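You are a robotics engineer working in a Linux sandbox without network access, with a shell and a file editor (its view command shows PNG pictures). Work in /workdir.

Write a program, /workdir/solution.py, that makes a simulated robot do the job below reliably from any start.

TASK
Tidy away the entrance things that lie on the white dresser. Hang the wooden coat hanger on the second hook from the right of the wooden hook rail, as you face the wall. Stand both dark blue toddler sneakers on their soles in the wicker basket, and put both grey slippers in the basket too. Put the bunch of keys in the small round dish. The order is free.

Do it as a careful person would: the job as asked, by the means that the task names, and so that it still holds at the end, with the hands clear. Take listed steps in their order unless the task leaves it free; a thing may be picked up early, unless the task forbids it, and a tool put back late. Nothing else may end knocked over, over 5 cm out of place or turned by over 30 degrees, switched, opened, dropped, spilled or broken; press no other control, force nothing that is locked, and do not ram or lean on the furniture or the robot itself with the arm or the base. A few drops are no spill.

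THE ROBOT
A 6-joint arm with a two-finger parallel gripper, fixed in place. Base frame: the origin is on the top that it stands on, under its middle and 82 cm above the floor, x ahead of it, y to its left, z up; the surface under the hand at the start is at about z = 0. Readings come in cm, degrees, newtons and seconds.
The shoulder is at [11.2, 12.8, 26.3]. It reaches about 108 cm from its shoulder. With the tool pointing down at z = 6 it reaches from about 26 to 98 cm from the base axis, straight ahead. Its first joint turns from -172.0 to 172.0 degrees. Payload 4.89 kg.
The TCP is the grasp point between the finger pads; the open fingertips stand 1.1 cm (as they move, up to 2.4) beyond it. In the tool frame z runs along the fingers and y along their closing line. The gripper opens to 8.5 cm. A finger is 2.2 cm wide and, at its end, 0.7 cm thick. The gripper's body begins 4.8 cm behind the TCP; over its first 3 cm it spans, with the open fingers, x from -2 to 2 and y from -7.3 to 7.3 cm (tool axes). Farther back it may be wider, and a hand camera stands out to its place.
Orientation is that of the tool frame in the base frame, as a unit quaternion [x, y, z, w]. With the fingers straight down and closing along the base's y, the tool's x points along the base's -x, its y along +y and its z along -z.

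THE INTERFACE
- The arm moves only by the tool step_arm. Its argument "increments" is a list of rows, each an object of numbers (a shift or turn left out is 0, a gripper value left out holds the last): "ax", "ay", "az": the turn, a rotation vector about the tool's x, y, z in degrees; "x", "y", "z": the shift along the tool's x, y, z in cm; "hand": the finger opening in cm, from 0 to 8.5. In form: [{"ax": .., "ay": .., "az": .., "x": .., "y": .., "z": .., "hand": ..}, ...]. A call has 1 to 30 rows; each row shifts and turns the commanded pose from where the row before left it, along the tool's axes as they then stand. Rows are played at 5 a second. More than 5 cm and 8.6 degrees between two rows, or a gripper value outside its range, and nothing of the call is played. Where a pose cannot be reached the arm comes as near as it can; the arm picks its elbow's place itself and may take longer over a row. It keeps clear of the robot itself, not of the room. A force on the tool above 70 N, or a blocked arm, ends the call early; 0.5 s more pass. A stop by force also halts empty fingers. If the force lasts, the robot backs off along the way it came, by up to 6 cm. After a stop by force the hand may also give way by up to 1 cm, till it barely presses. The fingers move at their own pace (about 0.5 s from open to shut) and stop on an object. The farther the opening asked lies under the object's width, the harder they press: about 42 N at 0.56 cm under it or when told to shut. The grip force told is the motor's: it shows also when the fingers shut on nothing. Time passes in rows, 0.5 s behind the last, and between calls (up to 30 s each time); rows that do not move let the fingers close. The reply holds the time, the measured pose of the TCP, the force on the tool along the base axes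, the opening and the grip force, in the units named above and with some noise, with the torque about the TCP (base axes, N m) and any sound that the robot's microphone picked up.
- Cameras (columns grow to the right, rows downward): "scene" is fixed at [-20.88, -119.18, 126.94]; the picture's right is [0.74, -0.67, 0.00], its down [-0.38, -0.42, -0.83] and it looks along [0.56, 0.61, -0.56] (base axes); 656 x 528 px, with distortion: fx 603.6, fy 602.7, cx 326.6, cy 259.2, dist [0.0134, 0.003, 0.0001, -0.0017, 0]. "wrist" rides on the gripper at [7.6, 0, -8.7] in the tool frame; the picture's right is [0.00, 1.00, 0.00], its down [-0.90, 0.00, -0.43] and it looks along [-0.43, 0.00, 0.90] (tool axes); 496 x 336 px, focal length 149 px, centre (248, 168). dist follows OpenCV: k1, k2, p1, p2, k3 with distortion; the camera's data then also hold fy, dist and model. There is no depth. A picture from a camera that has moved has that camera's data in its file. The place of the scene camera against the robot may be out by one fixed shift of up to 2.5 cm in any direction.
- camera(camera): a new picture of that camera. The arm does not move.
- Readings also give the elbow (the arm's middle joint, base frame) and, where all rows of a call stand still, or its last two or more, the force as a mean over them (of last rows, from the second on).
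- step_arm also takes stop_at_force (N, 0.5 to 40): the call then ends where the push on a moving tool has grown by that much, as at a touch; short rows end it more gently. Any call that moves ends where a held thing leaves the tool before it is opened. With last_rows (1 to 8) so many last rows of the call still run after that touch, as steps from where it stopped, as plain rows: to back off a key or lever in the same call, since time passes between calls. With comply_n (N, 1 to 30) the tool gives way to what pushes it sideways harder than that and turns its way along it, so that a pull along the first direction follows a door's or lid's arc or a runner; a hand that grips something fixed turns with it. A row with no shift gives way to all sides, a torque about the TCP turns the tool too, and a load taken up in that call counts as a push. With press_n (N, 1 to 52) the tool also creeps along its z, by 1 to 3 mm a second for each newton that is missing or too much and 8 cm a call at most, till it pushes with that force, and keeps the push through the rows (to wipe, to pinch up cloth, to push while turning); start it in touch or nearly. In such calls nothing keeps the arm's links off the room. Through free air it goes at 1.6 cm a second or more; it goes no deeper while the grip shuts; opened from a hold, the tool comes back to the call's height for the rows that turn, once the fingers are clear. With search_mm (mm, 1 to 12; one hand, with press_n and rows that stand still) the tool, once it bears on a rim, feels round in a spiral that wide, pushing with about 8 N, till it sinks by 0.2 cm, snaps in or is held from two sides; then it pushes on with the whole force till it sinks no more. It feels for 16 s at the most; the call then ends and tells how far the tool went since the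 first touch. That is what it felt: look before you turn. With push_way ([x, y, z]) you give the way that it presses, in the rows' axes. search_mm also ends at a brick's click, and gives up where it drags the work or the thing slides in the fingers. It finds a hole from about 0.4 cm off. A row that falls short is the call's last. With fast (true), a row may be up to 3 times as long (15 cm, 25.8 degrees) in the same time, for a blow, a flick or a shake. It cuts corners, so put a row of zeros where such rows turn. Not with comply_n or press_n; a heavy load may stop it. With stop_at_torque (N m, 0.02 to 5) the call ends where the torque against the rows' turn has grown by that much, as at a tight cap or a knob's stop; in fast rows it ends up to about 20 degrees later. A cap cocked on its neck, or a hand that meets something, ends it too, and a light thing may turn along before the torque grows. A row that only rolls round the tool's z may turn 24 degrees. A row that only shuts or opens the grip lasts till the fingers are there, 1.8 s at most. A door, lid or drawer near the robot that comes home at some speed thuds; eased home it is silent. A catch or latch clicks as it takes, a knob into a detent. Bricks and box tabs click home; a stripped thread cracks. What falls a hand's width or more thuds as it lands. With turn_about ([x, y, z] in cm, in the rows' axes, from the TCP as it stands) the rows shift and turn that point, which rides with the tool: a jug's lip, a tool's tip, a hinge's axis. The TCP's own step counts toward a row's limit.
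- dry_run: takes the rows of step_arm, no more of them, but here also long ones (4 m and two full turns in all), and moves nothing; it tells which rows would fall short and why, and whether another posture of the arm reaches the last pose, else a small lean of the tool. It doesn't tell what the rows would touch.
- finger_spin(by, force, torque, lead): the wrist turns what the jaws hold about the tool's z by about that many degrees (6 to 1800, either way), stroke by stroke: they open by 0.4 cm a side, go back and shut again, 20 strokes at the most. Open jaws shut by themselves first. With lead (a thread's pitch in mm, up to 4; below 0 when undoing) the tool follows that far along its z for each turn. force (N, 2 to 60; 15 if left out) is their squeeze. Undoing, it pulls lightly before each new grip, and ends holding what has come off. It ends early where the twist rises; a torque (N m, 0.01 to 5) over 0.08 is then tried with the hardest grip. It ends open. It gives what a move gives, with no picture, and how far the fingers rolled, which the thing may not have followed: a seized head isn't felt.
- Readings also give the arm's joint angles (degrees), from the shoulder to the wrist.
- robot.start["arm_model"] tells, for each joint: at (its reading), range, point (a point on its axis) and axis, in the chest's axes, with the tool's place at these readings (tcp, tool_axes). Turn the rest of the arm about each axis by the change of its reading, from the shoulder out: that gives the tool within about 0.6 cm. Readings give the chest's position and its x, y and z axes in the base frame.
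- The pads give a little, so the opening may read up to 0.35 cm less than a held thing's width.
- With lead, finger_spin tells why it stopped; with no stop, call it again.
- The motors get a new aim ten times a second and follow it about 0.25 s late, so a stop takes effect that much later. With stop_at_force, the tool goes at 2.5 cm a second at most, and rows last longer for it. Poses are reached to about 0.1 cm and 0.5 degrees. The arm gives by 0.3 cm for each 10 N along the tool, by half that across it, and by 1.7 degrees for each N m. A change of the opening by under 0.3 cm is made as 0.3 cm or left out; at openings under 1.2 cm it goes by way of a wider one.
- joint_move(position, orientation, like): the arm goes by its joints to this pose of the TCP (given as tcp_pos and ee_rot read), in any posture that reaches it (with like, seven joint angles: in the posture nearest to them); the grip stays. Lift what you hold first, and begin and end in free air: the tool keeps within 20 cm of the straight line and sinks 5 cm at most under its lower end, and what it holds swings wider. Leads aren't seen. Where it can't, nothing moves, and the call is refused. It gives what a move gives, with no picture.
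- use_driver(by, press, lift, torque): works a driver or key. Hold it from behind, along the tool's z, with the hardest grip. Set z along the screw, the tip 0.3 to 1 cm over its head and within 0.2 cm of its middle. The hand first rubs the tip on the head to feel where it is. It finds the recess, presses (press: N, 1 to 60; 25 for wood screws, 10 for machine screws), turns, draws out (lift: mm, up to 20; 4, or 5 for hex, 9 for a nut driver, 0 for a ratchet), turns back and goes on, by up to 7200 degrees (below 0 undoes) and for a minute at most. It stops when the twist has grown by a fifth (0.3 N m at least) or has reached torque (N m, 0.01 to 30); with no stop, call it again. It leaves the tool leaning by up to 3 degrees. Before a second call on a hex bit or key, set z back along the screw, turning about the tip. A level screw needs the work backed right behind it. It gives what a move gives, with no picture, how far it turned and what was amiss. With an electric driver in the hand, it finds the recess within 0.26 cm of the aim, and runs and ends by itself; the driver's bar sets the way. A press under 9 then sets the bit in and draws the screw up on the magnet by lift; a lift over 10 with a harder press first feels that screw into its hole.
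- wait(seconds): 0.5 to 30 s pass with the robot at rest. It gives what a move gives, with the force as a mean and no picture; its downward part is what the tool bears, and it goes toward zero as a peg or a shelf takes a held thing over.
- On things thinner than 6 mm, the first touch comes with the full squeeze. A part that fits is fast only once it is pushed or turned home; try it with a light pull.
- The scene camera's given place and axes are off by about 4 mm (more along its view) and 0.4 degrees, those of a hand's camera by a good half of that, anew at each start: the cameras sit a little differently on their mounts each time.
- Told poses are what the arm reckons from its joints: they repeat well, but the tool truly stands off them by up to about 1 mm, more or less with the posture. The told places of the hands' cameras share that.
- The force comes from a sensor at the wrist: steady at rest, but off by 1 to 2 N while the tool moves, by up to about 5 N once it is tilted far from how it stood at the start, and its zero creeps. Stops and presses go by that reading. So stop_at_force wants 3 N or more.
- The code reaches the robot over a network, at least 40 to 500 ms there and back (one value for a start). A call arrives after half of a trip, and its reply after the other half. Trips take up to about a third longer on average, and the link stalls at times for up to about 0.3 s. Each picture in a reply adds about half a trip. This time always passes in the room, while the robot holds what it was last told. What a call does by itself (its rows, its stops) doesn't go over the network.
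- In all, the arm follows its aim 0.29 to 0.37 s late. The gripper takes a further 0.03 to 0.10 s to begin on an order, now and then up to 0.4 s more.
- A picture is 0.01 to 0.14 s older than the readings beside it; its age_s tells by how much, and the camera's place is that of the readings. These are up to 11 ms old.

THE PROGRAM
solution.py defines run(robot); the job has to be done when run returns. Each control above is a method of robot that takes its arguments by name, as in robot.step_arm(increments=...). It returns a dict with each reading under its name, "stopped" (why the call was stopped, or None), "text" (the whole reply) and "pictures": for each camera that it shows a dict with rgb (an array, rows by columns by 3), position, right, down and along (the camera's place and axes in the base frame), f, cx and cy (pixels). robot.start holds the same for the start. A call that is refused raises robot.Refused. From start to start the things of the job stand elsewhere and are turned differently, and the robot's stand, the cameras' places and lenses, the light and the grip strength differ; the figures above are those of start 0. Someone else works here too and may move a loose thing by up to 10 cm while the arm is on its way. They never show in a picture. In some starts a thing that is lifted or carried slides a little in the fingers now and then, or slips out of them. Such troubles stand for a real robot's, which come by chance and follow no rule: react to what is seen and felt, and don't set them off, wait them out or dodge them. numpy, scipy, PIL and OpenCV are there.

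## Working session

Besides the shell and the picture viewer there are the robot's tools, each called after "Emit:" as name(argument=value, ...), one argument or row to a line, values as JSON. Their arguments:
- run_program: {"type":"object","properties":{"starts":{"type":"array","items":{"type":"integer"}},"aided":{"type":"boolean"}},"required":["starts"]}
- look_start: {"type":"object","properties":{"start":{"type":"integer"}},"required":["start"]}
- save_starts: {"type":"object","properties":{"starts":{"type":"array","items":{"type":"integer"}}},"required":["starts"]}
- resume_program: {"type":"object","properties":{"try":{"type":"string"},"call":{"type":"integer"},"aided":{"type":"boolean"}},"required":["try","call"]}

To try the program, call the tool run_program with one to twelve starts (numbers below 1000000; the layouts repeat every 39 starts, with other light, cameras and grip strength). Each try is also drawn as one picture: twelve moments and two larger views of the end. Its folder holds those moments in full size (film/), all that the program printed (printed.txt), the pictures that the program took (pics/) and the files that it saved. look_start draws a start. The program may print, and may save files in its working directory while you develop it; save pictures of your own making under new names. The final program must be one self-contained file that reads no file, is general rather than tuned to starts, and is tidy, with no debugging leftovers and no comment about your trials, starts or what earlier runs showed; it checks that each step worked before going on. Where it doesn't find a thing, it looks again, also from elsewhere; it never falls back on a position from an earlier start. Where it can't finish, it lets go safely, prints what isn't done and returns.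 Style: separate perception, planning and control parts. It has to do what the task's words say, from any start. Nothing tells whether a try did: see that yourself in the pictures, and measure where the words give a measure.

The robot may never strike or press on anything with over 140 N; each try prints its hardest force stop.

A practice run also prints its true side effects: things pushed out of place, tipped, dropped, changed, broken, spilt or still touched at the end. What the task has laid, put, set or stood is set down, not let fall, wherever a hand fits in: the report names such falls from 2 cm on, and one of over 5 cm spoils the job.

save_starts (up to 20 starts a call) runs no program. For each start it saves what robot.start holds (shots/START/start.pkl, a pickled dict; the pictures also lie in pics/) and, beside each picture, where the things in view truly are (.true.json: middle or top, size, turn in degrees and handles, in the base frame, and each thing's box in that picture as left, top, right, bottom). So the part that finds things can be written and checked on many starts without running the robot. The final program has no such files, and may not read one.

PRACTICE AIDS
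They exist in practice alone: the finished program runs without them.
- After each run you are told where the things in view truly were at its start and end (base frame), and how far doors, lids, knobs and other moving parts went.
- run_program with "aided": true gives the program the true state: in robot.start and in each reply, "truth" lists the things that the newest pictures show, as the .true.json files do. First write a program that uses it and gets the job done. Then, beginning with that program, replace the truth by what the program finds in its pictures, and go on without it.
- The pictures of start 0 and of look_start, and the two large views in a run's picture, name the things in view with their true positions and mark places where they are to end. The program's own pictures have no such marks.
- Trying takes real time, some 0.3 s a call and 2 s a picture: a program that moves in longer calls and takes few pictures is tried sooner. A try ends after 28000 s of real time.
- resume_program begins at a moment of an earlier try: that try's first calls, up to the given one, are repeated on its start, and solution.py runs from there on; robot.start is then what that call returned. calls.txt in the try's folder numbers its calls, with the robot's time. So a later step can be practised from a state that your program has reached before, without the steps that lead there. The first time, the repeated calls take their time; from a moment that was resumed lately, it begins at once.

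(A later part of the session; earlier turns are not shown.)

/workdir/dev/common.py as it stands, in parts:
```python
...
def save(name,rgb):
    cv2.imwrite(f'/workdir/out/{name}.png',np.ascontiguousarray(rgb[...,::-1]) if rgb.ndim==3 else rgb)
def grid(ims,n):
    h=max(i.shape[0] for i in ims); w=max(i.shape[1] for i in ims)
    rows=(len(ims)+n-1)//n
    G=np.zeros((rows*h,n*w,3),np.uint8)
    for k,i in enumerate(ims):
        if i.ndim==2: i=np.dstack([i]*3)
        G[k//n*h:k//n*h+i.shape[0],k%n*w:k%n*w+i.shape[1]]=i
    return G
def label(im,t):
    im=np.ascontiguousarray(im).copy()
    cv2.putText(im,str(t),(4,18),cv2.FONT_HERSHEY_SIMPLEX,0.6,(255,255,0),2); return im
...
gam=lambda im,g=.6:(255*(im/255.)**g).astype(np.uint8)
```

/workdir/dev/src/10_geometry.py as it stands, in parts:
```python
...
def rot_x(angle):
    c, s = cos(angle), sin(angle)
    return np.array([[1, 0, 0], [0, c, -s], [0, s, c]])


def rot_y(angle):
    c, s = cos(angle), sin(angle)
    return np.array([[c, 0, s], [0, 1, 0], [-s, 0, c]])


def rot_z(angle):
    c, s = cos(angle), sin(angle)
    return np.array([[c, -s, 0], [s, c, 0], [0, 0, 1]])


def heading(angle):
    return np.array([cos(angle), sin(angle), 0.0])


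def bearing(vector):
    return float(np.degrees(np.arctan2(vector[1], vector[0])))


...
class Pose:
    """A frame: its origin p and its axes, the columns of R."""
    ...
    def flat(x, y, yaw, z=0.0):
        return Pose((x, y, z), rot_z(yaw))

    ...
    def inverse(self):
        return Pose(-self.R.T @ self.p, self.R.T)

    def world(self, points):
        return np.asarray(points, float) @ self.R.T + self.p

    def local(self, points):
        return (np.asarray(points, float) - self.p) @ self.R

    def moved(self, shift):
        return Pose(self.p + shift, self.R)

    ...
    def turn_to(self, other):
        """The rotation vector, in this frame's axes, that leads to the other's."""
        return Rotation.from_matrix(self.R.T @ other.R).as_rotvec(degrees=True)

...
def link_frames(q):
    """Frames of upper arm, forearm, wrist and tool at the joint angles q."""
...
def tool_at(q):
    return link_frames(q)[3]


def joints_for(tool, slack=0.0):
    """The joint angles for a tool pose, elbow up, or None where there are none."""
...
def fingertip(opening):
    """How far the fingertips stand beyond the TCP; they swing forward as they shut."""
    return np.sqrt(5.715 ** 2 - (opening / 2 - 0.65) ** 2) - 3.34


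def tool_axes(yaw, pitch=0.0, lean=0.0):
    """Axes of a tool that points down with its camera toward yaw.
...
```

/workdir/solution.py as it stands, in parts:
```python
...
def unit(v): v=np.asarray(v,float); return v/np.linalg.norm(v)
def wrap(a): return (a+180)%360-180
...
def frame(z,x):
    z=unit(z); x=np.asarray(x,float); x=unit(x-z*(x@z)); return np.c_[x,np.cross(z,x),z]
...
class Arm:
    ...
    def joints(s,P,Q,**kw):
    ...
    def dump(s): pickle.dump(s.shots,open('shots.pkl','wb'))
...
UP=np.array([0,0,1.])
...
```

View /workdir/out/a.png

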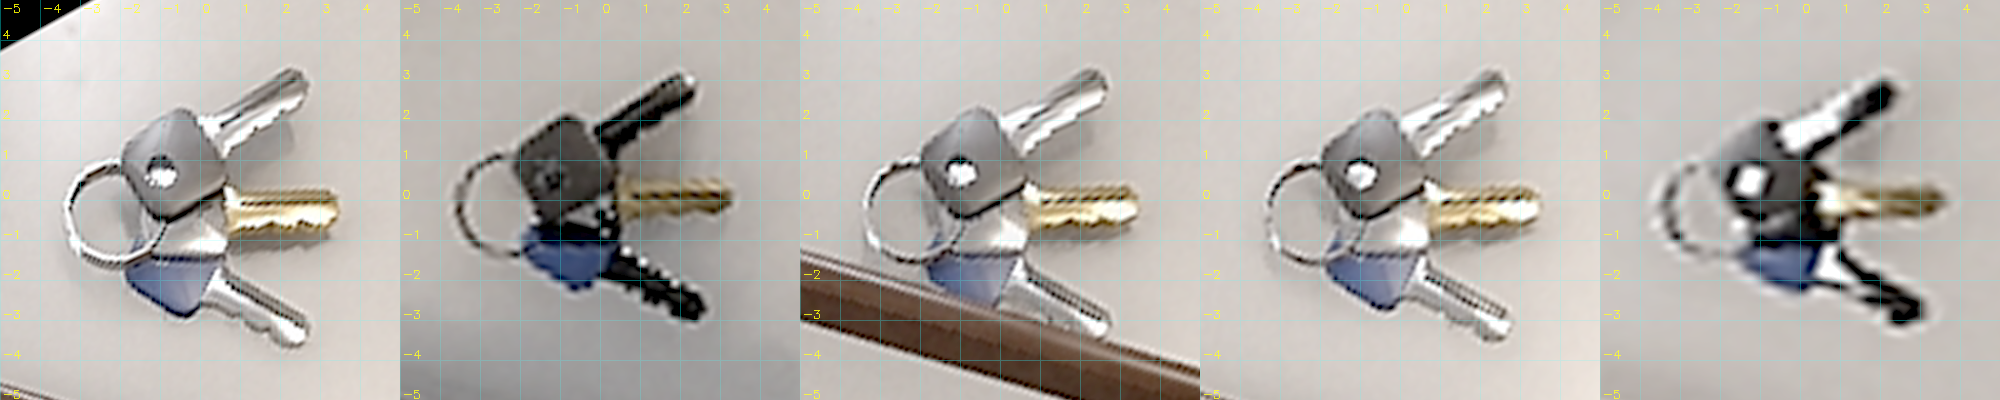

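```bash
cd /workdir/dev/src; cat > 20_things.py <<'E'

# =============================================================================
# The things: each in its own frame, with the origin under its middle
# =============================================================================

@dataclass(eq=False)
class Kind:
    """A kind of thing: its looks for perception and its bulk for planning."""
    name: str
    balls: np.ndarray                        # rows of x, y, z, radius
    parts: list = field(default_factory=list)


def ball_row(start, end, radius, count):
    return np.c_[np.linspace(start, end, count), np.full(count, radius)]


SNEAKER = Kind("sneaker", np.vstack([
    ball_row((-5.2, 0, 2.2), (-1.5, 0, 2.2), 2.2, 3),
    ball_row((-5.2, 0, 4.3), (-1.5, 0, 5.0), 2.1, 3),
    [[1.0, 0, 2.7, 2.7], [3.2, 1.3, 1.9, 1.9], [3.2, -1.3, 1.9, 1.9], [5.6, 0, 1.8, 1.8]]]))
SLIPPER = Kind("slipper", np.vstack([
    ball_row((-5.6, 0, 2.0), (0.5, 0, 2.3), 2.1, 4),
    [[3.2, 1.2, 1.6, 1.6], [3.2, -1.2, 1.6, 1.6], [6.0, 0, 1.5, 1.5]]]))
KEYS = Kind("keys", np.array([[-2.5, 0, 0.4, 0.9], [-0.8, 1.3, 0.4, 0.9], [-0.8, -1.3, 0.4, 0.9],
                              [2.0, 2.5, 0.4, 0.6], [2.0, -2.5, 0.4, 0.6], [2.9, 0, 0.4, 0.6]]))
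DISH_RADIUS, DISH_HEIGHT = 5.7, 2.4
DISH = Kind("dish", np.array([[*heading(a)[:2] * 5.2, 1.9, 0.6] for a in range(0, 360, 12)]))

HANGER_LOOP = np.array([0.0, 8.7, 0.7])      # the middle of its wire hook
HANGER_LOOP_RADIUS = 2.7
HANGER_SLOPE = 32.0
HANGER = Kind("hanger", np.vstack([
    ball_row((-16.8, -8.3, 0.7), (-2, 0.8, 0.7), 1.5, 7),
    ball_row((16.8, -8.3, 0.7), (2, 0.8, 0.7), 1.5, 7),
    ball_row((-15.5, -11.1, 0.7), (15.5, -11.1, 0.7), 0.7, 11),
    [[*(HANGER_LOOP + HANGER_LOOP_RADIUS * heading(a)), 0.4] for a in range(-45, 181, 45)]]))

BASKET_FLOOR, BASKET_HEIGHT = 0.8, 13.0
BASKET_INSIDE = np.array([15.1, 9.6])        # half the size of its floor
BASKET_OUTSIDE = np.array([18.0, 12.0])      # half the size over its rim
BASKET_FLARE = 5.0

# The rail's frame lies on the wall, under the rail's middle at the height of the
# dresser's top: x runs to the right and y into the wall.
HOOK_SPACING = 13.75
HOOK_TIP = np.array([0.0, -8.2, 70.0])       # the axis of a hook's upper prong
HOOK_SADDLE = np.array([0.0, -4.4, 66.0])

E
cat > 40_planning.py <<'E'

# =============================================================================
# Planning: what is in the way, routes, and where to look, grip and let go
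# =============================================================================

ROBOT_STAND = [Box(Pose(), (-16, -19, 0), (19, 14, 10.5)),      # base plate
               Box(Pose(), (-1.5, -7.5, 0), (13.5, 7.5, 33)),   # first joint
               Box(Pose(), (-12, -19, 0), (-4, -11, 85)),       # mast
               Box(Pose(), (-14, -21, 82), (0, -7, 98))]        # mast head
UPPER_ARM_BALLS = np.vstack([[[0, 14, 0, 6.3], [0, 14, UPPER_ARM, 6.3]],
                             ball_row((0, 13.8, 8), (0, 13.8, 35), 4.8, 5)])
FOREARM_BALLS = np.vstack([[[0, 2, 0, 6.2]], ball_row((0, 0.7, 8), (0, 0.7, 32), 4.2, 5),
                           ball_row((0, -1.5, FOREARM), (0, 6, FOREARM), 4.3, 3)])
WRIST_BALLS = ball_row((-2.2, 0, 0), (6, 0, 0), 4.3, 3)
CLUTTER_HEIGHT = 8.0
FINGER_BALLS = 12                          # the first of hand_balls


def hand_balls(opening):
    """Balls that cover the hand, in the tool frame."""
    tip, pad = fingertip(opening), opening / 2
    sides = list(itertools.product((-1, 1), (-1, 1)))
    knuckle = (4.7 + 0.13 * opening - 0.004 * opening ** 2 + 0.35, -6.3 - 0.28 * opening)
    balls = [[0.5 * a, b * (pad + 0.65), tip - back, 0.65]
             for back in (0.65, 1.9, 3.2) for a, b in sides]
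    for y, z in np.linspace((pad + 2.15, tip - 5.1), knuckle, 3):
        balls += [[a, b * y, z, 1.1] for a, b in sides]
    balls += [[0, 2.2, -8.8, 3.0], [0, -2.2, -8.8, 3.0], [-4, 0, -10.7, 2.1],
              [8.2, 0.6, -10, 2.0], [8.2, -0.6, -10, 2.0], [5.3, 0, -12, 1.2]]
    return np.vstack([balls, ball_row((0, 0, -12.8), (0, 0, -26.5), 4.3, 5)])


def placed(balls, frame):
    return np.c_[frame.world(balls[:, :3]), balls[:, 3]]


def ball_gap(some, others):
    spans = np.linalg.norm(some[:, None, :3] - others[None, :, :3], axis=-1)
    return float((spans - some[:, None, 3] - others[None, :, 3]).min())


def box_gap(balls, boxes):
    return min([float((box.distance(balls[:, :3]) - balls[:, 3]).min()) for box in boxes],
               default=np.inf)


@dataclass
class Obstacles:
    """What the robot has to keep off, besides itself and the dresser's top."""
    boxes: list = field(default_factory=list)
    things: list = field(default_factory=list)       # arrays of balls

    def gap(self, balls):
        return min([box_gap(balls, self.boxes)] + [ball_gap(balls, t) for t in self.things])

    def clearance(self, q, opening, load=None):
        """The least gap of the robot, with its load, to anything."""
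        upper, fore, wrist, tool = link_frames(q)
        upper, fore = placed(UPPER_ARM_BALLS, upper), placed(FOREARM_BALLS, fore)
        wrist, hand = placed(WRIST_BALLS, wrist), placed(hand_balls(opening), tool)
        arm = np.vstack([upper[1:], fore, wrist, hand[FINGER_BALLS:]])
        front = hand if load is None else np.vstack([hand, placed(load, tool)])
        every = np.vstack([upper[1:], fore, wrist, front])
        return min(self.gap(every), float((arm[:, 2] - arm[:, 3]).min()),
                   box_gap(every, ROBOT_STAND), ball_gap(np.vstack([wrist, front]), upper),
                   ball_gap(front, fore[:6]))

    def clearance_along(self, poses, opening, load=None):
        """The least gap over tool poses that follow each other; -inf if one is out of reach."""
        least, before = np.inf, None
        for pose in poses:
            q = joints_for(pose)
            if q is None or (before is not None and np.abs(q - before).max() > 60):
                return -np.inf
            least, before = min(least, self.clearance(q, opening, load)), q
        return least


def wall_boxes(wall, with_fittings=True):
    """The wall, and the layer before it in which hooks and cupboards stand out."""
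    boxes = [Box(wall, (-200, 0, -10), (200, 50, 250))]
    if with_fittings:
        boxes.append(Box(wall, (-200, -11.5, 36), (200, 0, 80)))
    return boxes


def basket_walls(basket):
    walls = []
    for turn in range(4):
        out, half = BASKET_INSIDE[turn % 2], BASKET_OUTSIDE[1 - turn % 2]
        foot = basket @ Pose(R=rot_z(90 * turn)) @ Pose((out, 0, 0), rot_y(BASKET_FLARE))
        walls.append(Box(foot, (0, -half, 0), (1.5, half, BASKET_HEIGHT + 0.2)))
    return walls


def travel_obstacles(wall, basket):
    """For free travel everything on the dresser counts as one layer of clutter."""
    clutter = Box(Pose(), (-200, -200, -10), (200, 200, CLUTTER_HEIGHT))
    solid = Box(basket, (*-BASKET_OUTSIDE, 0), (*BASKET_OUTSIDE, BASKET_HEIGHT))
    return Obstacles(wall_boxes(wall) + [clutter, solid])


def plan_route(start, goal, obstacles, opening, load=None):
    """Joint angles to pass through from start to goal, or None if no way is clear."""
    def gap(q):
        return obstacles.clearance(q, opening, load)

    def clear(a, b):
        steps = np.linspace(a, b, 2 + int(np.abs(b - a) @ (0.4, 0.4, 0.3, 0.15, 0.15, 0.15)))
        near_end = np.minimum(np.abs(steps - start).max(1), np.abs(steps - goal).max(1)) < 12
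        return all(gap(q) >= (end_margin if near else margin) for q, near in zip(steps, near_end))

    def shifted(q, inward, rise):
        tool = tool_at(q)
        return joints_for(tool.moved(rise * UP - inward * heading(bearing(tool.p - SHOULDER))))

    ends = min(gap(start), gap(goal))
    margin, end_margin = np.clip(ends - 0.3, 0.8, 2.0), min(ends - 0.3, 2.0)
    routes = [[start, goal]]
    for inward, rise in [(0, 6), (0, 12), (8, 8), (8, 18), (18, 0), (18, 12), (-10, 12), (30, 10)]:
        a, b = shifted(start, inward, rise), shifted(goal, inward, rise)
        routes += [[start, *via, goal] for via in ([a], [b], [a, b])
                   if all(q is not None for q in via)]
    for swing, lift, bend in itertools.product((0, -25, 25, -50, 50), (5, 25), (105, 75)):
        hub = (start + goal) / 2
        hub[:5] = hub[0] + swing, lift, bend, lift + bend, 90
        routes.append([start, hub, goal])
        routes.append([start, np.r_[hub[:5], start[5]], np.r_[hub[:5], goal[5]], goal])
    routes.sort(key=lambda r: np.sum(np.abs(np.diff(r, axis=0)) @ (1, 1, 0.7, 0.3, 0.3, 0.1)))
    return next((r for r in routes if all(map(clear, r, r[1:]))), None)


def plan_look(target, toward, distance, obstacles, now, opening, load=None, spread=50):
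    """A tool pose whose camera sees target from about that direction and distance.

    The target comes to lie in the part of the picture that the hand leaves free.
    """
    toward = unit(toward)
    side = unit(np.cross(toward, UP if abs(toward[2]) < 0.9 else (1, 0, 0)))
    base = np.c_[side, np.cross(toward, side), toward]
    options = []
    for tilt in range(0, spread + 1, 10):
        for way, roll, scale in itertools.product(range(0, 360 if tilt else 1, 45),
                                                  range(0, 360, 30), (1, 1.25, 1.55)):
            axes = base @ rot_z(way) @ rot_x(tilt) @ rot_z(roll - way)
            pose = Pose(target - axes @ (LENS + (0, 0, distance * scale)), axes)
            q = joints_for(pose)
            if q is not None:
                effort = np.abs(q - now) @ (0.05, 0.05, 0.05, 0.05, 0.05, 0.08)
                options.append((tilt + 60 * (scale - 1) + effort, q, pose))
    options.sort(key=lambda option: option[0])
    return next((pose for _, q, pose in options
                 if obstacles.clearance(q, opening, load) > 2.5), None)


@dataclass
class Grasp:
    """Where the tool takes a thing, how wide it opens, and where it comes from."""
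    tool: Pose
    opening: float
    hover: Pose
    width: float                     # the opening to expect once it holds


@dataclass
class Drop:
    """Where the tool sets a thing down, and where it comes from."""
    tool: Pose
    hover: Pose


def way_in(hover, tool, steps=5):
    return [hover.toward(tool, share) for share in np.linspace(0, 1, steps)]


def best_of(options, clearance_of, enough, least=0.0):
    """The cheapest (cost, option) that is clear enough, else the best trade of both."""
    best, best_value = None, -np.inf
    for cost, option in sorted(options, key=lambda pair: pair[0]):
        if 30 * enough - cost <= best_value:
            break
        gap = clearance_of(option)
        value = 30 * min(gap, enough) - cost
        if gap >= least and value > best_value:
            best, best_value = option, value
    return best


def plan_shoe_grasp(kind, shoe, obstacles):
    """Take an upright shoe across its waist, tilting only as far as room and reach ask."""
    height = 4.0 if kind is SNEAKER else 2.9
    options = []
    for flip, along, skew, (opening, aside), pitch, lean in itertools.product(
            (0, 180), (-2.3, -3.8), (0, -7, 7), ((7.2, 0), (6.2, 0), (7.8, 1.1), (7.8, -1.1)),
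            (0, 12, 24, 36, -12, -24), (0, 8, -8, 16, -16, 24, -24, 32, -32)):
        cost = (10 * (flip > 0) + 6 * (along < -3) + abs(skew) + 8 * (opening != 7.2)
                + 0.5 * abs(pitch) + 1.2 * abs(lean))
        options.append((cost, (flip, along, skew, opening, aside, pitch, lean)))

    def grasp(flip, along, skew, opening, aside, pitch, lean):
        axes = tool_axes(shoe.yaw + flip + skew, pitch, lean)
        point = shoe.world((along, aside, height + 0.02 * abs(lean)))
        tool = Pose(point, axes)
        return Grasp(tool, opening, tool.back(7).moved(6 * UP), 4.3)

    def clearance(option):
        g = grasp(*option)
        if joints_for(g.tool) is None:
            return -np.inf
        fingers = placed(hand_balls(g.opening)[:FINGER_BALLS], g.tool)
        gap = min(obstacles.clearance_along([g.tool], g.opening),
                  (fingers[:, 2] - fingers[:, 3]).min() + 0.8)
        if gap > 0:
            poses = [g.hover, *way_in(g.tool.back(7), g.tool, 4)]
            gap = min(gap, obstacles.clearance_along(poses, g.opening))
        return gap

    option = best_of(options, clearance, enough=1.2)
    return None if option is None else grasp(*option)


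def plan_shoe_drop(kind, hold, width, basket, slot, obstacles):
    """Stand a held shoe crosswise in the basket, slot cm from its middle.

    hold is the shoe's pose in the tool frame.  Beside the basket's end the hand
    only has room if it leans inward, and the shoe with it.
    """
    load = placed(kind.balls, hold)
    options = []
    for toe, roll, pitch, across, inward in itertools.product(
            (90, -90), range(-28, 29, 4), (0, 6, -6, 12, -12), (0, 0.8, -0.8), (0, 0.4)):
        if kind is SLIPPER or abs(roll) <= 16:
            cost = abs(roll) * (1.5 if kind is SNEAKER else 0.5) + 1.5 * abs(pitch) \
                + 5 * abs(across) + 20 * inward
            options.append((cost, (toe, roll, pitch, across, inward)))

    def drop(toe, roll, pitch, across, inward):
        axes = rot_y(roll) @ rot_z(toe) @ rot_y(pitch)
        sole = np.array([[-6.5, 1.8, 0], [-6.5, -1.8, 0], [4, 2.8, 0], [4, -2.8, 0]]) @ axes.T
        spot = (slot - np.sign(slot) * inward, across, BASKET_FLOOR - sole[:, 2].min())
        tool = basket @ Pose(spot, axes) @ hold.inverse()
        return Drop(tool, tool.moved((BASKET_HEIGHT + 2.5) * UP))

    def clearance(option):
        d = drop(*option)
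        gap = obstacles.clearance_along([d.tool], width + RELEASE_GAP)
        if gap > -1:
            gap = min(gap, obstacles.clearance_along(way_in(d.hover, d.tool), width, load) + 0.4)
        return gap

    option = best_of(options, clearance, enough=0.7, least=-0.6)
    return None if option is None else drop(*option)


RELEASE_GAP = 1.0


def flat_grasp(point, yaw, pitch, opening, width):
    """A grasp of something that lies flat: the fingertips end just over the dresser."""
    axes = tool_axes(yaw, pitch)
    tips = np.array([point[0], point[1], FINGER_HALF_WIDTH * abs(sin(pitch))])
    tool = Pose(tips, axes).back(fingertip(width))
    return Grasp(tool, opening, tool.back(6).moved(5 * UP), width)

E
cat > 50_control.py <<'E'

# =============================================================================
# Control: moving the arm and the fingers
# =============================================================================

class Trouble(Exception):
    """A step could not be done as planned."""


class Arm:
    """The robot's controls in terms of tool poses."""

    MAX_ROWS = 30

    def __init__(self, robot):
        self.robot = robot
        self._read(robot.start)
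        self.aim = self.pose                 # the commanded pose

    def _read(self, reply):
        self.pose = Pose(reply["tcp_pos"], Rotation.from_quat(reply["ee_rot"]).as_matrix())
        self.joints = np.delete(np.array(reply["joint angles"], float), 2)
        self.opening = float(reply["gripper_width"])
        self.squeeze = float(reply["gripper_force"])
        self.force = np.array(reply["contact_force"], float)
        self.stopped = reply["stopped"]

    def _play(self, poses, opening=None, **options):
        """One call through the poses.  True if it ran to its end."""
        rows = []
        for before, after in zip([self.aim, *poses], poses):
            steps = [*before.local(after.p), *before.turn_to(after)]
            rows.append(dict(zip(("x", "y", "z", "ax", "ay", "az"), map(float, steps))))
            if opening is not None:
                rows[-1]["hand"] = float(np.clip(opening, 0, FULL_OPENING))
        self._read(self.robot.step_arm(increments=rows, **options))
        distance, angle = self.pose.gap(poses[-1])
        arrived = not self.stopped and distance < 1.0 and angle < 3.0
        self.aim = poses[-1] if arrived else self.pose
        return arrived

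    def _follow(self, path, step, opening=None, **options):
        """Follow closely spaced poses, starting and ending gently."""
        gaps = np.array([a.gap(b) for a, b in zip(path, path[1:])])
        marks = np.r_[0, np.cumsum((gaps / (step, min(8.0, 2.5 * step))).max(1) + 1e-9)]
        calls = int(np.ceil(marks[-1] / (self.MAX_ROWS - 3)))
        length = marks[-1] / calls
        count = int(np.ceil(length + 2)) if length > 1 else 1
        pace = np.minimum(1, np.minimum(np.arange(1, count + 1), np.arange(count, 0, -1)) / 3)
        for call in range(calls):
            at = np.interp(length * (call + np.cumsum(pace) / pace.sum()), marks, range(len(path)))
            index = np.minimum(at.astype(int), len(path) - 2)
            poses = [path[i].toward(path[i + 1], a - i) for i, a in zip(index, at)]
            if not self._play(poses, opening, **options):
                return False
        return True

    def straight(self, goal, step=2.0, touch=None, opening=None):
        """Move in a straight line; with touch, stop at that force.  True on arrival."""
        options = {} if touch is None else {"stop_at_force": touch}
        return self._follow([self.aim, goal], step, opening, **options)

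    def along(self, route, goal, step=4.0, opening=None):
        """Move through a route of joint angles to the goal.  True on arrival."""
        path = [self.aim]
        for a, b in zip(route, route[1:]):
            path += map(tool_at, np.linspace(a, b, 2 + int(np.abs(b - a).max() / 2))[1:])
        path[-1] = goal
        return self._follow(path, step, opening)

    def fingers(self, opening):
        self._play([self.aim] * 2, opening)

    def holds(self, least):
        return self.opening > least and self.squeeze > 5

    def picture(self, camera="wrist"):
        reply = self.robot.camera(camera=camera)
        if "tcp_pos" in reply:
            self._read(reply)
        return reply["pictures"][camera]

E
cat > ../shim.py <<'E'

# ---------------- practice only ----------------
import pickle as _pickle
_SHOTS=[]; _TRUTH={}
class _Spy:
    def __init__(s,r): s.r=r; s.start=r.start; s.Refused=r.Refused; s.n=0; s._keep(r.start,'start')
    def _keep(s,r,tag):
        s.last=r
        for x in r.get('truth') or []: _TRUTH[x['name']]=x
        for cam,c in r['pictures'].items():
            c=dict(c); c.update(cam=cam,tag=tag,truth=r.get('truth'),tcp=r.get('tcp_pos'),quat=r.get('ee_rot'),width=r.get('gripper_width'),call=s.n); _SHOTS.append(c)
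    def __getattr__(s,name):
        f=getattr(s.r,name)
        def g(**k):
            import sys
            s.n+=1; r=f(**k)
            fr=sys._getframe(1); names=[]
            while fr is not None and len(names)<6: names.append(fr.f_code.co_name); fr=fr.f_back
            s._keep(r,'%d %s'%(s.n,_TAG[0] or '<'.join(names[1:4])))
            if r['stopped'] and 'as much as was asked' not in r['stopped']: print('  [%d] STOP'%s.n,r['stopped'][:110],names[2:5])
            for l in r['text'].split('\n'):
                if 'sound' in l or 'heard' in l or 'short' in l: print('  [%d]'%s.n,l[:150])
            return r
        return g
_TAG=['']
def _dump():
    for c in _SHOTS: c['rgb']=cv2.imencode('.png',c['rgb'])[1]
    _pickle.dump(_SHOTS,open('shots.pkl','wb'))
_run=run
def run(robot):
    try: _run(_Spy(robot))
    finally: _dump()
E
cat > ../e4.py <<'E'
def true_pose(name):
    x=_TRUTH[name]; p=x.get('centre',x.get('top')); return Pose.flat(p[0],p[1],x['yaw'])
def brief(name):
    x=_TRUTH[name]; return x['centre'],x['yaw'],'tilt',x['tilt'],x['foot_top_z']
SH=[('left kids slipper',SLIPPER,-10.8),('right kids slipper',SLIPPER,10.8),('left toddler sneaker',SNEAKER,-3.75),('right toddler sneaker',SNEAKER,3.75)]
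def run(robot):
    a=Arm(robot); basket=true_pose('basket') if 'basket' in _TRUTH else Pose.flat(72.2,-8.5,-45); wall=basket@Pose((-6.75,19.9,0))
    T=travel_obstacles(wall,basket)
    def go(goal,opening=None,load=None,step=4.):
        r=plan_route(a.joints,joints_for(goal),T,max(a.opening,opening or 0),load)
        if r is None: print('NO ROUTE',a.joints,joints_for(goal),T.clearance(a.joints,a.opening,load),T.clearance(joints_for(goal),a.opening,load)); raise SystemExit
        return a.along(r,goal,step,opening)
    def snap(tag): _TAG[0]=tag; a.picture(); _TAG[0]=''
    def look(target,toward,dist,tag):
        p=plan_look(target,toward,dist,T,a.joints,8.5); go(p,8.5); snap(tag)
    for r in (-70,70):
        q=a.joints.copy(); q[5]=robot.start['joint angles'][6]+r; p=tool_at(q); a.along([a.joints,q],p); snap('roll')
    look(wall.world((0,-2,65)),wall.R@(0,1,-.25),38,'rail'); look(wall.world((10,-2,65)),wall.R@(0.5,1,-.1),28,'rail')
    for u in (-15,15,45): look(wall.world((u,-48,0)),-UP,42,'survey')
    for name,kind,slot in SH:
        for k in range(4):
            shoe=true_pose(name)
            others=[placed(kk.balls,true_pose(n)).copy()+([0,0,.8,0] if _TRUTH[n]['foot_top_z'][0]>.4 else 0) for n,kk,_ in SH if n!=name]
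            O=Obstacles(wall_boxes(wall)+basket_walls(basket),others)
            g=plan_shoe_grasp(kind,shoe,O)
            go(g.hover,g.opening); snap('hover '+name)
            if true_pose(name).gap(shoe)[0]<.3: break
            print('MOVED',name,shoe.p,true_pose(name).p,shoe.yaw,true_pose(name).yaw)
        hold=g.tool.inverse()@shoe
        print(name,'tool z in shoe',(shoe.R.T@g.tool.R[:,2]).round(2),'flip',(shoe.R[:,0]@g.tool.R[:,0]).round(2),g.opening)
        a.straight(g.tool.back(7)); ok=a.straight(g.tool,1,touch=6); a.fingers(0); w=a.opening; snap('shut')
        print('  shut',ok,w,a.squeeze,brief(name))
        a.straight(g.tool.back(3)); a.straight(g.hover.moved(5*UP)); snap('lift '+name); print('  lift',a.opening,a.force,brief(name))
        if not a.holds(2): a.fingers(8.5); continue
        basket=true_pose('basket'); O=Obstacles(wall_boxes(wall)+basket_walls(basket),others)
        d=plan_shoe_drop(kind,hold,w,basket,slot,O)
        if d is None: print('no drop'); continue
        print('  drop tool z',(basket.R.T@d.tool.R[:,2]).round(2),'gap',round(O.clearance_along([d.tool],w+1),2))
        go(d.hover,None,placed(kind.balls,hold),3); snap('over '+name); print('  over',a.opening,brief(name))
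        if not a.holds(2): a.fingers(8.5); continue
        ok=a.straight(d.tool.moved(-1.5*UP),1,touch=7); snap('set'); print('  set',ok,(a.pose.p-d.tool.p).round(2),brief(name))
        a.fingers(a.opening+1.2); a.straight(a.aim.back(4),1,touch=6); a.straight(d.hover); snap('done '+name)
        print('  done',basket.local(_TRUTH[name]['centre']).round(1),wrap(_TRUTH[name]['yaw']-basket.yaw),brief(name)[3:])
    look(basket.p,-UP,32,'basket')
    look(true_pose('key dish').p,-UP,24,'dish')
    look(true_pose('wooden hanger').p,-UP,30,'hanger')
    look(true_pose('bunch of keys').p,-UP,20,'keys')
E
cat > ../build.sh <<'E'
#!/bin/sh
cd /workdir/dev
if [ "$1" = final ]; then cat src/*.py > ../solution.py
elif [ "$1" = debug ]; then cat src/*.py shim.py > ../solution.py
else cat $(ls src/*.py | grep -v 60_) $1 shim.py > ../solution.py; fi
cat $(ls src/*.py) > sol.py
python3 -c "import ast;ast.parse(open('/workdir/solution.py').read())"
E
chmod +x ../build.sh; ../build.sh e4.py; cd ..; python3 -c "
from sol import *
import time
q=np.array([-22.3,-7.8,48.8,41,90,-22.4]); t=tool_at(q); print(t.p,joints_for(t))
q=np.array([-34.5,31.4,84.4,225.6,26.3,-102.9]); print(joints_for(tool_at(q)))
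for w in (0,3,5.5,8.5): print(hand_balls(w)[[12,20]].round(1),fingertip(w))
b=Pose.flat(75.7,-12,-45); wall=b@Pose((-6.75,19.9,0)); T=travel_obstacles(wall,b)
q=np.array([-22.3,-7.8,48.8,41,90,-22.4])
t0=time.time()
for tg,tw,d in [(wall.world((0,-2,65)),wall.R@(0,1,-.25),38),(wall.world((10,-2,65)),wall.R@(0.5,1,-.1),28)]+[(wall.world((u,-48,0)),-UP,42) for u in (-15,15,45)]:
    p=plan_look(tg,tw,d,T,q,8.5); g=joints_for(p); r=plan_route(q,g,T,8.5); print(g.round(),len(r),(wall.R.T@p.R[:,2]).round(2),time.time()-t0); q=g
O=Obstacles(wall_boxes(wall)+basket_walls(b))
s=Pose.flat(71.4,-37,-67); g=plan_shoe_grasp(SLIPPER,s,O); print(g.tool.R.round(2),time.time()-t0)
d=plan_shoe_drop(SLIPPER,g.tool.inverse()@s,4.2,b,10.8,O); print((b.R.T@d.tool.R).round(2),b.local(d.tool.p),O.clearance_along([d.tool],5.2),time.time()-t0)
"
```

```text
[38.79437547  1.03324923 73.79139876] [-22.3  -7.8  48.8  41.   90.  -22.4]
[ -34.5   31.4   84.4  225.6   26.3 -102.9]
[[-1.  -2.2 -2.8  1.1]
 [-1.  -5.  -6.3  1.1]] 2.337915550622429
[[-1.  -3.6 -2.8  1.1]
 [-1.  -5.4 -7.1  1.1]] 2.311435658308427
[[-1.  -4.9 -3.1  1.1]
 [-1.  -5.6 -7.8  1.1]] 1.9751881434244645
[[-1.  -6.4 -4.   1.1]
 [-1.  -5.9 -8.7  1.1]] 1.098606200148871Traceback (most recent call last):
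  File "<string>", line 11, in <module>
    p=plan_look(tg,tw,d,T,q,8.5); g=joints_for(p); r=plan_route(q,g,T,8.5); print(g.round(),len(r),(wall.R.T@p.R[:,2]).round(2),time.time()-t0); q=g
                                                                                            ~~~^^^
TypeError: object of type 'NoneType' has no len()
```

```bash
cd /workdir/dev; python3 -c "
from sol import *
b=Pose.flat(75.7,-12,-45); wall=b@Pose((-6.75,19.9,0)); T=travel_obstacles(wall,b)
q=np.array([-22.3,-7.8,48.8,41,90,-22.4])
p=plan_look(wall.world((0,-2,65)),wall.R@(0,1,-.25),38,T,q,8.5); g=joints_for(p); print(g)
for x in np.linspace(q,g,8):
    upper, fore, wrist, tool = link_frames(x)
    upper, fore = placed(UPPER_ARM_BALLS, upper), placed(FOREARM_BALLS, fore)
    wrist, hand = placed(WRIST_BALLS, wrist), placed(hand_balls(8.5), tool)
    every = np.vstack([upper[1:], fore, wrist, hand])
    print(np.round([T.gap(every),box_gap(every, ROBOT_STAND), ball_gap(np.vstack([wrist, hand]), upper),ball_gap(hand, fore[:6])],1))
"
```

```text
[-57.3172557   48.3353987   21.78057372 -20.75192524  26.3156351
 -29.09303978]
[19.   1.  23.7  8.4]
[16.7  0.1 21.5  9. ]
[15.2 -1.  19.7  9.6]
[14.8 -1.3 18.5 10.2]
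[14.9 -0.5 17.9  9.5]
[16.3  0.7 17.3  8.6]
[19.6  1.8 17.8  7.6]
[18.8  2.5 19.4  6.6]
```

```bash
cd /workdir/dev; python3 - <<'E'
import re
f='src/40_planning.py'; s=open(f).read()
s=s.replace("""UPPER_ARM_BALLS = np.vstack([[[0, 14, 0, 6.3], [0, 14, UPPER_ARM, 6.3]],
                             ball_row((0, 13.8, 8), (0, 13.8, 35), 4.8, 5)])""","""UPPER_ARM_BALLS = np.vstack([[[0, 14, 0, 6.3]], ball_row((0, 13.8, 8), (0, 13.8, 35), 4.8, 5),
                             [[0, 14, UPPER_ARM, 6.3]]])""")
s=s.replace("upper[1:]","upper[3:]")
s=s.replace("def plan_look(target, toward, distance, obstacles, now, opening, load=None, spread=50):","def plan_look(target, toward, distance, obstacles, now, opening, load=None, wide=None):")
s=s.replace("""    The target comes to lie in the part of the picture that the hand leaves free.
""","""    The target comes to lie in the part of the picture that the hand leaves free,
    and the picture's long side along the direction wide, if one is given.
""")
s=s.replace("range(0, spread + 1, 10)","range(0, 61, 10)")
s=s.replace("""                options.append((tilt + 60""","""                askew = 0 if wide is None else 50 * (1 - (axes[:, 1] @ wide) ** 2)
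                options.append((askew + tilt + 60""")
open(f,'w').write(s)
f='e4.py'; s=open(f).read()
s=s.replace("def look(target,toward,dist,tag):","def look(target,toward,dist,tag,wide=None):").replace("a.joints,8.5); go(p","a.joints,8.5,wide=wide); go(p")
s=s.replace("'rail')","'rail',wall.R[:,0])").replace("'survey')","'survey',wall.R[:,0])").replace("32,'basket')","32,'basket',wall.R[:,0])")
open(f,'w').write(s)
E
./build.sh e4.py;  python3 -c "
from sol import *
import time
b=Pose.flat(75.7,-12,-45); wall=b@Pose((-6.75,19.9,0)); T=travel_obstacles(wall,b)
q=np.array([-22.3,-7.8,48.8,41,90,-22.4])
t0=time.time()
for tg,tw,d in [(wall.world((0,-2,65)),wall.R@(0,1,-.25),38),(wall.world((10,-2,65)),wall.R@(0.5,1,-.1),28)]+[(wall.world((u,-48,0)),-UP,42) for u in (-15,15,45)]:
    p=plan_look(tg,tw,d,T,q,8.5,wide=wall.R[:,0]); g=joints_for(p); r=plan_route(q,g,T,8.5); print(g.round(),len(r),(wall.R.T@p.R[:,2]).round(2),time.time()-t0); q=g
O=Obstacles(wall_boxes(wall)+basket_walls(b))
s=Pose.flat(71.4,-37,-67); g=plan_shoe_grasp(SLIPPER,s,O); print(g.tool.R.round(2),time.time()-t0)
d=plan_shoe_drop(SLIPPER,g.tool.inverse()@s,4.2,b,10.8,O); print((b.R.T@d.tool.R).round(2),b.local(d.tool.p),O.clearance_along([d.tool],5.2),time.time()-t0)
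"
```

```text
[ -50.   10.   48.   37.   15. -111.] 2 [ 0.    0.97 -0.24] 0.10965609550476074
[-36.   6.  87. 174.  36.  -7.] 2 [ 0.45  0.89 -0.09] 0.23710966110229492
[-35.  -9. 115. 106.  90. -65.] 2 [ 0.  0. -1.] 0.3580644130706787
[-39.  29.  69.  99.  90. -69.] 4 [ 0.  0. -1.] 0.4670379161834717
[ -41.   61.   18.   89.   91. -101.] 2 [ 0.17 -0.   -0.98] 0.5632369518280029
[[ 0.38 -0.92 -0.08]
 [-0.9  -0.39  0.19]
 [-0.21  0.   -0.98]] 0.5738532543182373
[[ 0.06  0.96  0.27]
 [ 0.98  0.   -0.21]
 [-0.2   0.28 -0.94]] [10.00065167 -2.3         4.35944351] 0.8354127924321739 0.6102547645568848
```

Emit:
run_program(
  starts=[0,1,3],
  aided=true,
)

```text
start 0: the program ran to its end; ended at 176 s after 80 calls; force stops 0; side effects: toddler navy right was dropped, not set down; right toddler sneaker was let fall 9 cm into its place; picture: runs/007_start0/film.png
truly, at the start (base frame, cm): wooden hanger middle [105.2, -33.5, 0.7], turned -45.0 degrees; fourth hook rail hook top [90.8, -6.8, 66.8], turned -45.0 degrees; right toddler sneaker middle [48.4, -15.5, 3.6], turned 141.0 degrees; basket top [75.7, -12.0, 0.8], turned -45.0 degrees; left toddler sneaker middle [34.3, -29.6, 3.6], turned -126.0 degrees; left kids slipper middle [46.7, -41.7, 2.3], turned -14.0 degrees; right kids slipper middle [71.4, -37.0, 2.2], turned -67.0 degrees; bunch of keys middle [92.5, -46.1, 0.3], turned 152.0 degrees; key dish top [75.0, -75.5, 0.8], turned -134.0 degrees
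truly, at the end (base frame, cm): wooden hanger middle [105.2, -33.5, 0.7], turned -45.0 degrees; fourth hook rail hook top [90.8, -6.8, 66.8], turned -45.0 degrees; right toddler sneaker middle [49.9, -17.4, 3.6], turned 151.0 degrees; left toddler sneaker middle [73.3, -9.6, 4.4], turned 41.0 degrees; left kids slipper middle [53.8, -47.9, 2.3], turned -7.0 degrees; right kids slipper middle [83.1, -19.0, 3.0], turned 46.0 degrees; bunch of keys middle [92.5, -46.1, 0.3], turned 152.0 degrees; key dish top [75.0, -75.5, 0.8], turned -134.0 degrees; right kids sneaker middle [99.0, -59.3, 3.5], turned 39.0 degrees; left kids sneaker middle [105.1, -65.4, 3.5], turned 47.0 degrees; trinket dish middle [75.0, -75.5, 1.2], turned -134.0 degrees; top right hall dresser drawer middle [75.4, -50.3, -17.1], slid to 0.0 (shut 0.0, open 63.3); cabinet key middle [99.8, -76.8, 0.1], turned -45.0 degrees; hat basket middle [75.7, -12.0, 6.5], turned -45.0 degrees
truly, parts that move: top right hall dresser drawer slides from 0 (shut) to 633 (open) mm: 0 at the start, 0 to 0 on the way, 0 at the end
left kids slipper tool z in shoe [ 0.  0. -1.] flip 1.0 7.2
  shut True 0.0 34.5 ([53.8, -47.9, 2.3], -7.0, 'tilt', 0, [0.0, 4.5])
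  lift 0.0 [-0.1 -0.4 -0.9] ([53.8, -47.9, 2.3], -7.0, 'tilt', 0, [0.0, 4.5])
right kids slipper tool z in shoe [-0.21  0.   -0.98] flip 0.98 7.2
  shut True 2.52 37.5 ([71.6, -37.0, 2.2], -67.0, 'tilt', 0, [0.0, 4.4])
  lift 2.48 [ 0.8  0.1 -1.5] ([72.2, -38.3, 19.9], -66.0, 'tilt', 1, [17.7, 22.1])
  drop tool z [ 0.2  -0.21 -0.96] gap 0.84
  over 2.44 ([83.0, -19.1, 18.7], 47.0, 'tilt', 11, [16.1, 21.4])
  set False [ 0.07  0.11 -0.06] ([83.0, -19.1, 3.1], 47.0, 'tilt', 11, [0.5, 5.8])
  [42] STOP stopped in row 4: the held thing left the tool; the commanded pose is now the measured one ['straight', 'run', 'run']
  done [10.2  0.3  3. ] 91.0 (0, [0.8, 5.1])
left toddler sneaker tool z in shoe [ 0.  0. -1.] flip 1.0 7.2
  shut True 4.28 41.8 ([34.2, -29.5, 3.6], -127.0, 'tilt', 0, [0.0, 7.3])
  lift 4.2 [ 0.  -1.2 -1.3] ([34.1, -29.4, 21.5], -129.0, 'tilt', 1, [17.8, 25.1])
  drop tool z [ 0.  0. -1.] gap 2.93
  over 4.2 ([73.2, -9.5, 19.8], 42.0, 'tilt', 1, [16.2, 23.5])
  set False [0.05 0.03 0.14] ([73.3, -9.5, 4.4], 42.0, 'tilt', 1, [0.8, 8.1])
  done [-3.4 -0.   4.4] 86.0 (0, [0.8, 8.0])
right toddler sneaker tool z in shoe [ 0.  0. -1.] flip 1.0 7.2
  shut True 4.28 41.6 ([48.3, -15.7, 3.6], 141.0, 'tilt', 0, [0.0, 7.2])
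  [70] STOP stopped in row 8: the held thing left the tool; the commanded pose is now the measured one ['straight', 'run', 'run']
  lift 3.0 [ 0.6  0.3 -0.5] ([49.9, -17.4, 3.6], 151.0, 'tilt', 0, [0.0, 7.2])

start 1: the program ran to its end; ended at 199 s after 84 calls; force stops 0; side effects: toddler navy left tipped; toddler navy left was dropped, not set down; slipper right was dropped, not set down; left toddler sneaker was let fall 16 cm into its place; right kids slipper was let fall 15 cm into its place; picture: runs/007_start1/film.png
truly, at the start (base frame, cm): wooden hanger middle [105.2, -33.5, 0.7], turned -45.0 degrees; fourth hook rail hook top [90.8, -6.8, 66.8], turned -45.0 degrees; right toddler sneaker middle [35.9, -29.4, 3.6], turned -59.0 degrees; basket top [75.7, -12.0, 0.8], turned -45.0 degrees; left toddler sneaker middle [53.4, -23.7, 3.6], turned 125.0 degrees; left kids slipper middle [66.4, -40.8, 2.3], turned -63.0 degrees; right kids slipper middle [60.1, -59.1, 2.2], turned 76.0 degrees; bunch of keys middle [85.6, -43.6, 0.3], turned -30.0 degrees; key dish top [82.7, -70.6, 0.8], turned 139.0 degrees
truly, at the end (base frame, cm): wooden hanger middle [105.2, -33.5, 0.7], turned -45.0 degrees; fourth hook rail hook top [90.8, -6.8, 66.8], turned -45.0 degrees; right toddler sneaker middle [78.0, -14.4, 4.4], turned 47.0 degrees; left toddler sneaker middle [58.5, -32.2, 2.4], turned 73.0 degrees; left kids slipper middle [68.3, -5.1, 3.1], turned 45.0 degrees; right kids slipper middle [82.4, -20.0, 3.0], turned 45.0 degrees; bunch of keys middle [85.6, -43.6, 0.3], turned -30.0 degrees; key dish top [82.7, -70.6, 0.8], turned 139.0 degrees; right kids sneaker middle [99.0, -59.3, 3.5], turned 39.0 degrees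; trinket dish middle [82.7, -70.6, 1.2], turned 139.0 degrees; top right hall dresser drawer middle [75.4, -50.3, -17.1], slid to 0.0 (shut 0.0, open 63.3); hat basket middle [75.7, -12.0, 6.5], turned -45.0 degrees; left kids sneaker middle [105.1, -65.4, 3.5], turned 47.0 degrees; cabinet key middle [99.8, -76.8, 0.1], turned -45.0 degrees
truly, parts that move: top right hall dresser drawer slides from 0 (shut) to 633 (open) mm: 0 at the start, 0 to 0 on the way, 0 at the end
left kids slipper tool z in shoe [ 0.  0. -1.] flip 1.0 7.2
  shut True 2.55 28.7 ([66.3, -40.9, 2.3], -63.0, 'tilt', 1, [0.0, 4.6])
  lift 2.48 [-0.1 -0.6 -0.7] ([66.2, -40.9, 20.1], -63.0, 'tilt', 1, [17.7, 22.4])
  drop tool z [-0.21 -0.   -0.98] gap 1.06
  over 2.48 ([68.3, -4.9, 18.8], 45.0, 'tilt', 11, [16.0, 21.6])
  set False [ 0.08 -0.07 -0.16] ([68.5, -4.9, 3.3], 45.0, 'tilt', 11, [0.5, 6.0])
  [31] STOP stopped in row 5: the held thing left the tool; the commanded pose is now the measured one ['straight', 'run', 'run']
  done [-10.1  -0.4   3.1] 90.0 (0, [0.8, 5.3])
right kids slipper tool z in shoe [ 0.  0. -1.] flip 1.0 7.2
  shut True 2.45 32.3 ([59.8, -59.0, 2.2], 79.0, 'tilt', 0, [0.0, 4.3])
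  lift 2.42 [ 0.2  0.3 -0.2] ([59.8, -59.0, 20.0], 79.0, 'tilt', 0, [17.8, 22.2])
  drop tool z [ 0.21  0.   -0.98] gap 1.06
  over 2.42 ([82.9, -19.2, 18.8], 48.0, 'tilt', 11, [16.0, 21.5])
  set False [-0.   -0.02 -0.07] ([82.9, -19.2, 3.2], 48.0, 'tilt', 11, [0.5, 5.9])
  done [10.3 -0.  18. ] 90.0 (7, [14.8, 21.2])
left toddler sneaker tool z in shoe [ 0.  0. -1.] flip 1.0 7.2
  shut False 4.27 34.4 ([56.3, -28.3, 3.6], 121.0, 'tilt', 0, [0.0, 7.2])
  [57] STOP stopped in row 10: the held thing left the tool; the commanded pose is now the measured one ['straight', 'run', 'run']
  [57] heard: thud
  lift 0.0 [-0.5  0.3  0.3] ([58.5, -32.2, 2.4], 73.0, 'tilt', 96, [-2.1, 6.9])
right toddler sneaker tool z in shoe [ 0.  0. -1.] flip 0.99 7.2
  shut True 4.51 35.2 ([36.1, -29.2, 3.6], -57.0, 'tilt', 0, [0.0, 7.2])
  lift 4.51 [ 0.1 -0.3 -0.4] ([36.1, -29.2, 21.5], -57.0, 'tilt', 0, [17.9, 25.2])
  drop tool z [ 0.07 -0.   -1.  ] gap 0.77
  over 4.51 ([77.9, -14.3, 20.0], 47.0, 'tilt', 4, [16.1, 23.9])
  set False [ 0.01  0.09 -0.01] ([77.9, -14.3, 4.5], 48.0, 'tilt', 3, [0.7, 8.3])
  done [ 3.3 -0.1  4.4] 92.0 (0, [0.8, 8.0])

start 3: the program ran to its end; ended at 185 s after 85 calls; force stops 0; side effects: slipper right was dropped, not set down; right kids slipper was let fall 14 cm into its place; picture: runs/007_start3/film.png
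truly, at the start (base frame, cm): wooden hanger middle [105.1, -33.5, 0.7], turned -45.0 degrees; fourth hook rail hook top [90.8, -6.8, 66.8], turned -45.0 degrees; right toddler sneaker middle [39.2, -37.1, 3.6], turned -88.0 degrees; basket top [75.7, -12.0, 0.8], turned -45.0 degrees; left toddler sneaker middle [44.0, -22.7, 3.6], turned -32.0 degrees; left kids slipper middle [69.4, -38.0, 2.3], turned -119.0 degrees; right kids slipper middle [66.0, -55.0, 2.2], turned -134.0 degrees; bunch of keys middle [79.1, -45.4, 0.3], turned -36.0 degrees; key dish top [75.3, -66.1, 0.8], turned -20.0 degrees
truly, at the end (base frame, cm): wooden hanger middle [105.1, -33.5, 0.7], turned -45.0 degrees; fourth hook rail hook top [90.8, -6.8, 66.8], turned -45.0 degrees; right toddler sneaker middle [78.2, -14.4, 4.4], turned 49.0 degrees; left toddler sneaker middle [73.4, -9.2, 4.4], turned 44.0 degrees; left kids slipper middle [64.7, -34.5, 2.3], turned -135.0 degrees; right kids slipper middle [82.5, -19.8, 3.0], turned 48.0 degrees; bunch of keys middle [79.1, -45.4, 0.3], turned -36.0 degrees; key dish top [75.3, -66.1, 0.8], turned -20.0 degrees; trinket dish middle [75.3, -66.1, 1.2], turned -20.0 degrees; top right hall dresser drawer middle [75.4, -50.4, -17.1], slid to 0.0 (shut 0.0, open 63.3); right kids sneaker middle [99.0, -59.4, 3.5], turned 39.0 degrees; hat basket middle [75.7, -12.0, 6.5], turned -45.0 degrees; left kids sneaker middle [105.0, -65.4, 3.5], turned 47.0 degrees; cabinet key middle [99.8, -76.9, 0.1], turned -45.0 degrees
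truly, parts that move: top right hall dresser drawer slides from 0 (shut) to 633 (open) mm: 0 at the start, 0 to 0 on the way, 0 at the end
left kids slipper tool z in shoe [ 0.  0. -1.] flip 1.0 7.2
  shut False 0.0 35.0 ([64.7, -34.5, 2.3], -135.0, 'tilt', 0, [0.0, 4.5])
  lift 0.0 [ 0.   0.2 -0.3] ([64.7, -34.5, 2.3], -135.0, 'tilt', 0, [0.0, 4.5])
right kids slipper tool z in shoe [ 0.  0. -1.] flip 1.0 7.2
  shut True 2.37 41.0 ([66.7, -55.6, 2.1], -131.0, 'tilt', 0, [0.0, 4.3])
  lift 2.31 [-0.4 -0.1 -0.5] ([66.8, -55.7, 19.9], -131.0, 'tilt', 0, [17.7, 22.0])
  drop tool z [ 0.21  0.   -0.98] gap 1.06
  over 2.37 ([82.2, -18.5, 18.5], 48.0, 'tilt', 12, [15.7, 21.3])
  set False [-0.15  0.05 -0.01] ([82.1, -18.4, 3.0], 49.0, 'tilt', 11, [0.2, 5.8])
  done [10.   0.1 18.2] 90.0 (6, [15.2, 21.1])
  [42] heard: thud
left toddler sneaker tool z in shoe [ 0.  0. -1.] flip 1.0 7.2
  shut True 4.32 43.5 ([44.0, -22.8, 3.6], -32.0, 'tilt', 0, [0.0, 7.2])
  lift 4.32 [-0.2  0.1 -0.5] ([44.0, -22.8, 21.6], -32.0, 'tilt', 0, [17.9, 25.2])
  drop tool z [ 0.  0. -1.] gap 2.93
  over 4.32 ([73.3, -9.2, 19.8], 44.0, 'tilt', 0, [16.2, 23.5])
  set False [0.06 0.04 0.13] ([73.4, -9.2, 4.4], 44.0, 'tilt', 0, [0.8, 8.0])
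  done [-3.6  0.4  4.4] 89.0 (0, [0.8, 8.0])
right toddler sneaker tool z in shoe [ 0.  0. -1.] flip 1.0 7.2
  shut True 4.28 43.4 ([39.3, -37.2, 3.6], -87.0, 'tilt', 0, [0.0, 7.2])
  lift 4.24 [ 0.  -0.1 -0.7] ([39.4, -37.2, 21.6], -87.0, 'tilt', 0, [17.9, 25.2])
  drop tool z [-0.07  0.   -1.  ] gap 0.49
  over 4.24 ([78.4, -14.4, 19.9], 46.0, 'tilt', 5, [16.0, 23.8])
  set False [-0.03 -0.04  0.18] ([78.4, -14.5, 4.6], 47.0, 'tilt', 5, [0.7, 8.6])
  done [3.5 0.1 4.4] 94.0 (0, [0.8, 8.0])
```

```bash
cd /workdir/dev; cat > sheet.py <<'E'
import sys
from common import *
S=shots(sys.argv[1])
sel=sys.argv[2] if len(sys.argv)>2 else ':'
S=[c for c in S if c['cam']=='wrist']
if ',' in sel or sel.isdigit(): S=[c for c in S if c['call'] in eval('['+sel+']')]
elif '-' in sel and ':' not in sel: a,b=map(int,sel.split('-')); S=[c for c in S if a<=c['call']<=b]
else: S=eval('S['+sel+']')
k=float(sys.argv[3]) if len(sys.argv)>3 else 1
ims=[label(cv2.resize(gam(c['rgb'],.8),None,fx=k,fy=k,interpolation=cv2.INTER_AREA),c['tag'][:int(40*k)]) for c in S]
save('a',grid(ims,min(len(ims),int(4.01/k))))
E
cat >> common.py <<'E'
def shots(run):
    S=pickle.load(open(f'/workdir/runs/{run}/shots.pkl','rb'))
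    for c in S:
        if c['rgb'].ndim!=3: c['rgb']=cv2.imdecode(c['rgb'],1)
        c['T']={x['name']:x for x in c['truth'] or []}
    return S
E
python3 sheet.py 007_start1 : 0.66
```

```text
(no output)
```

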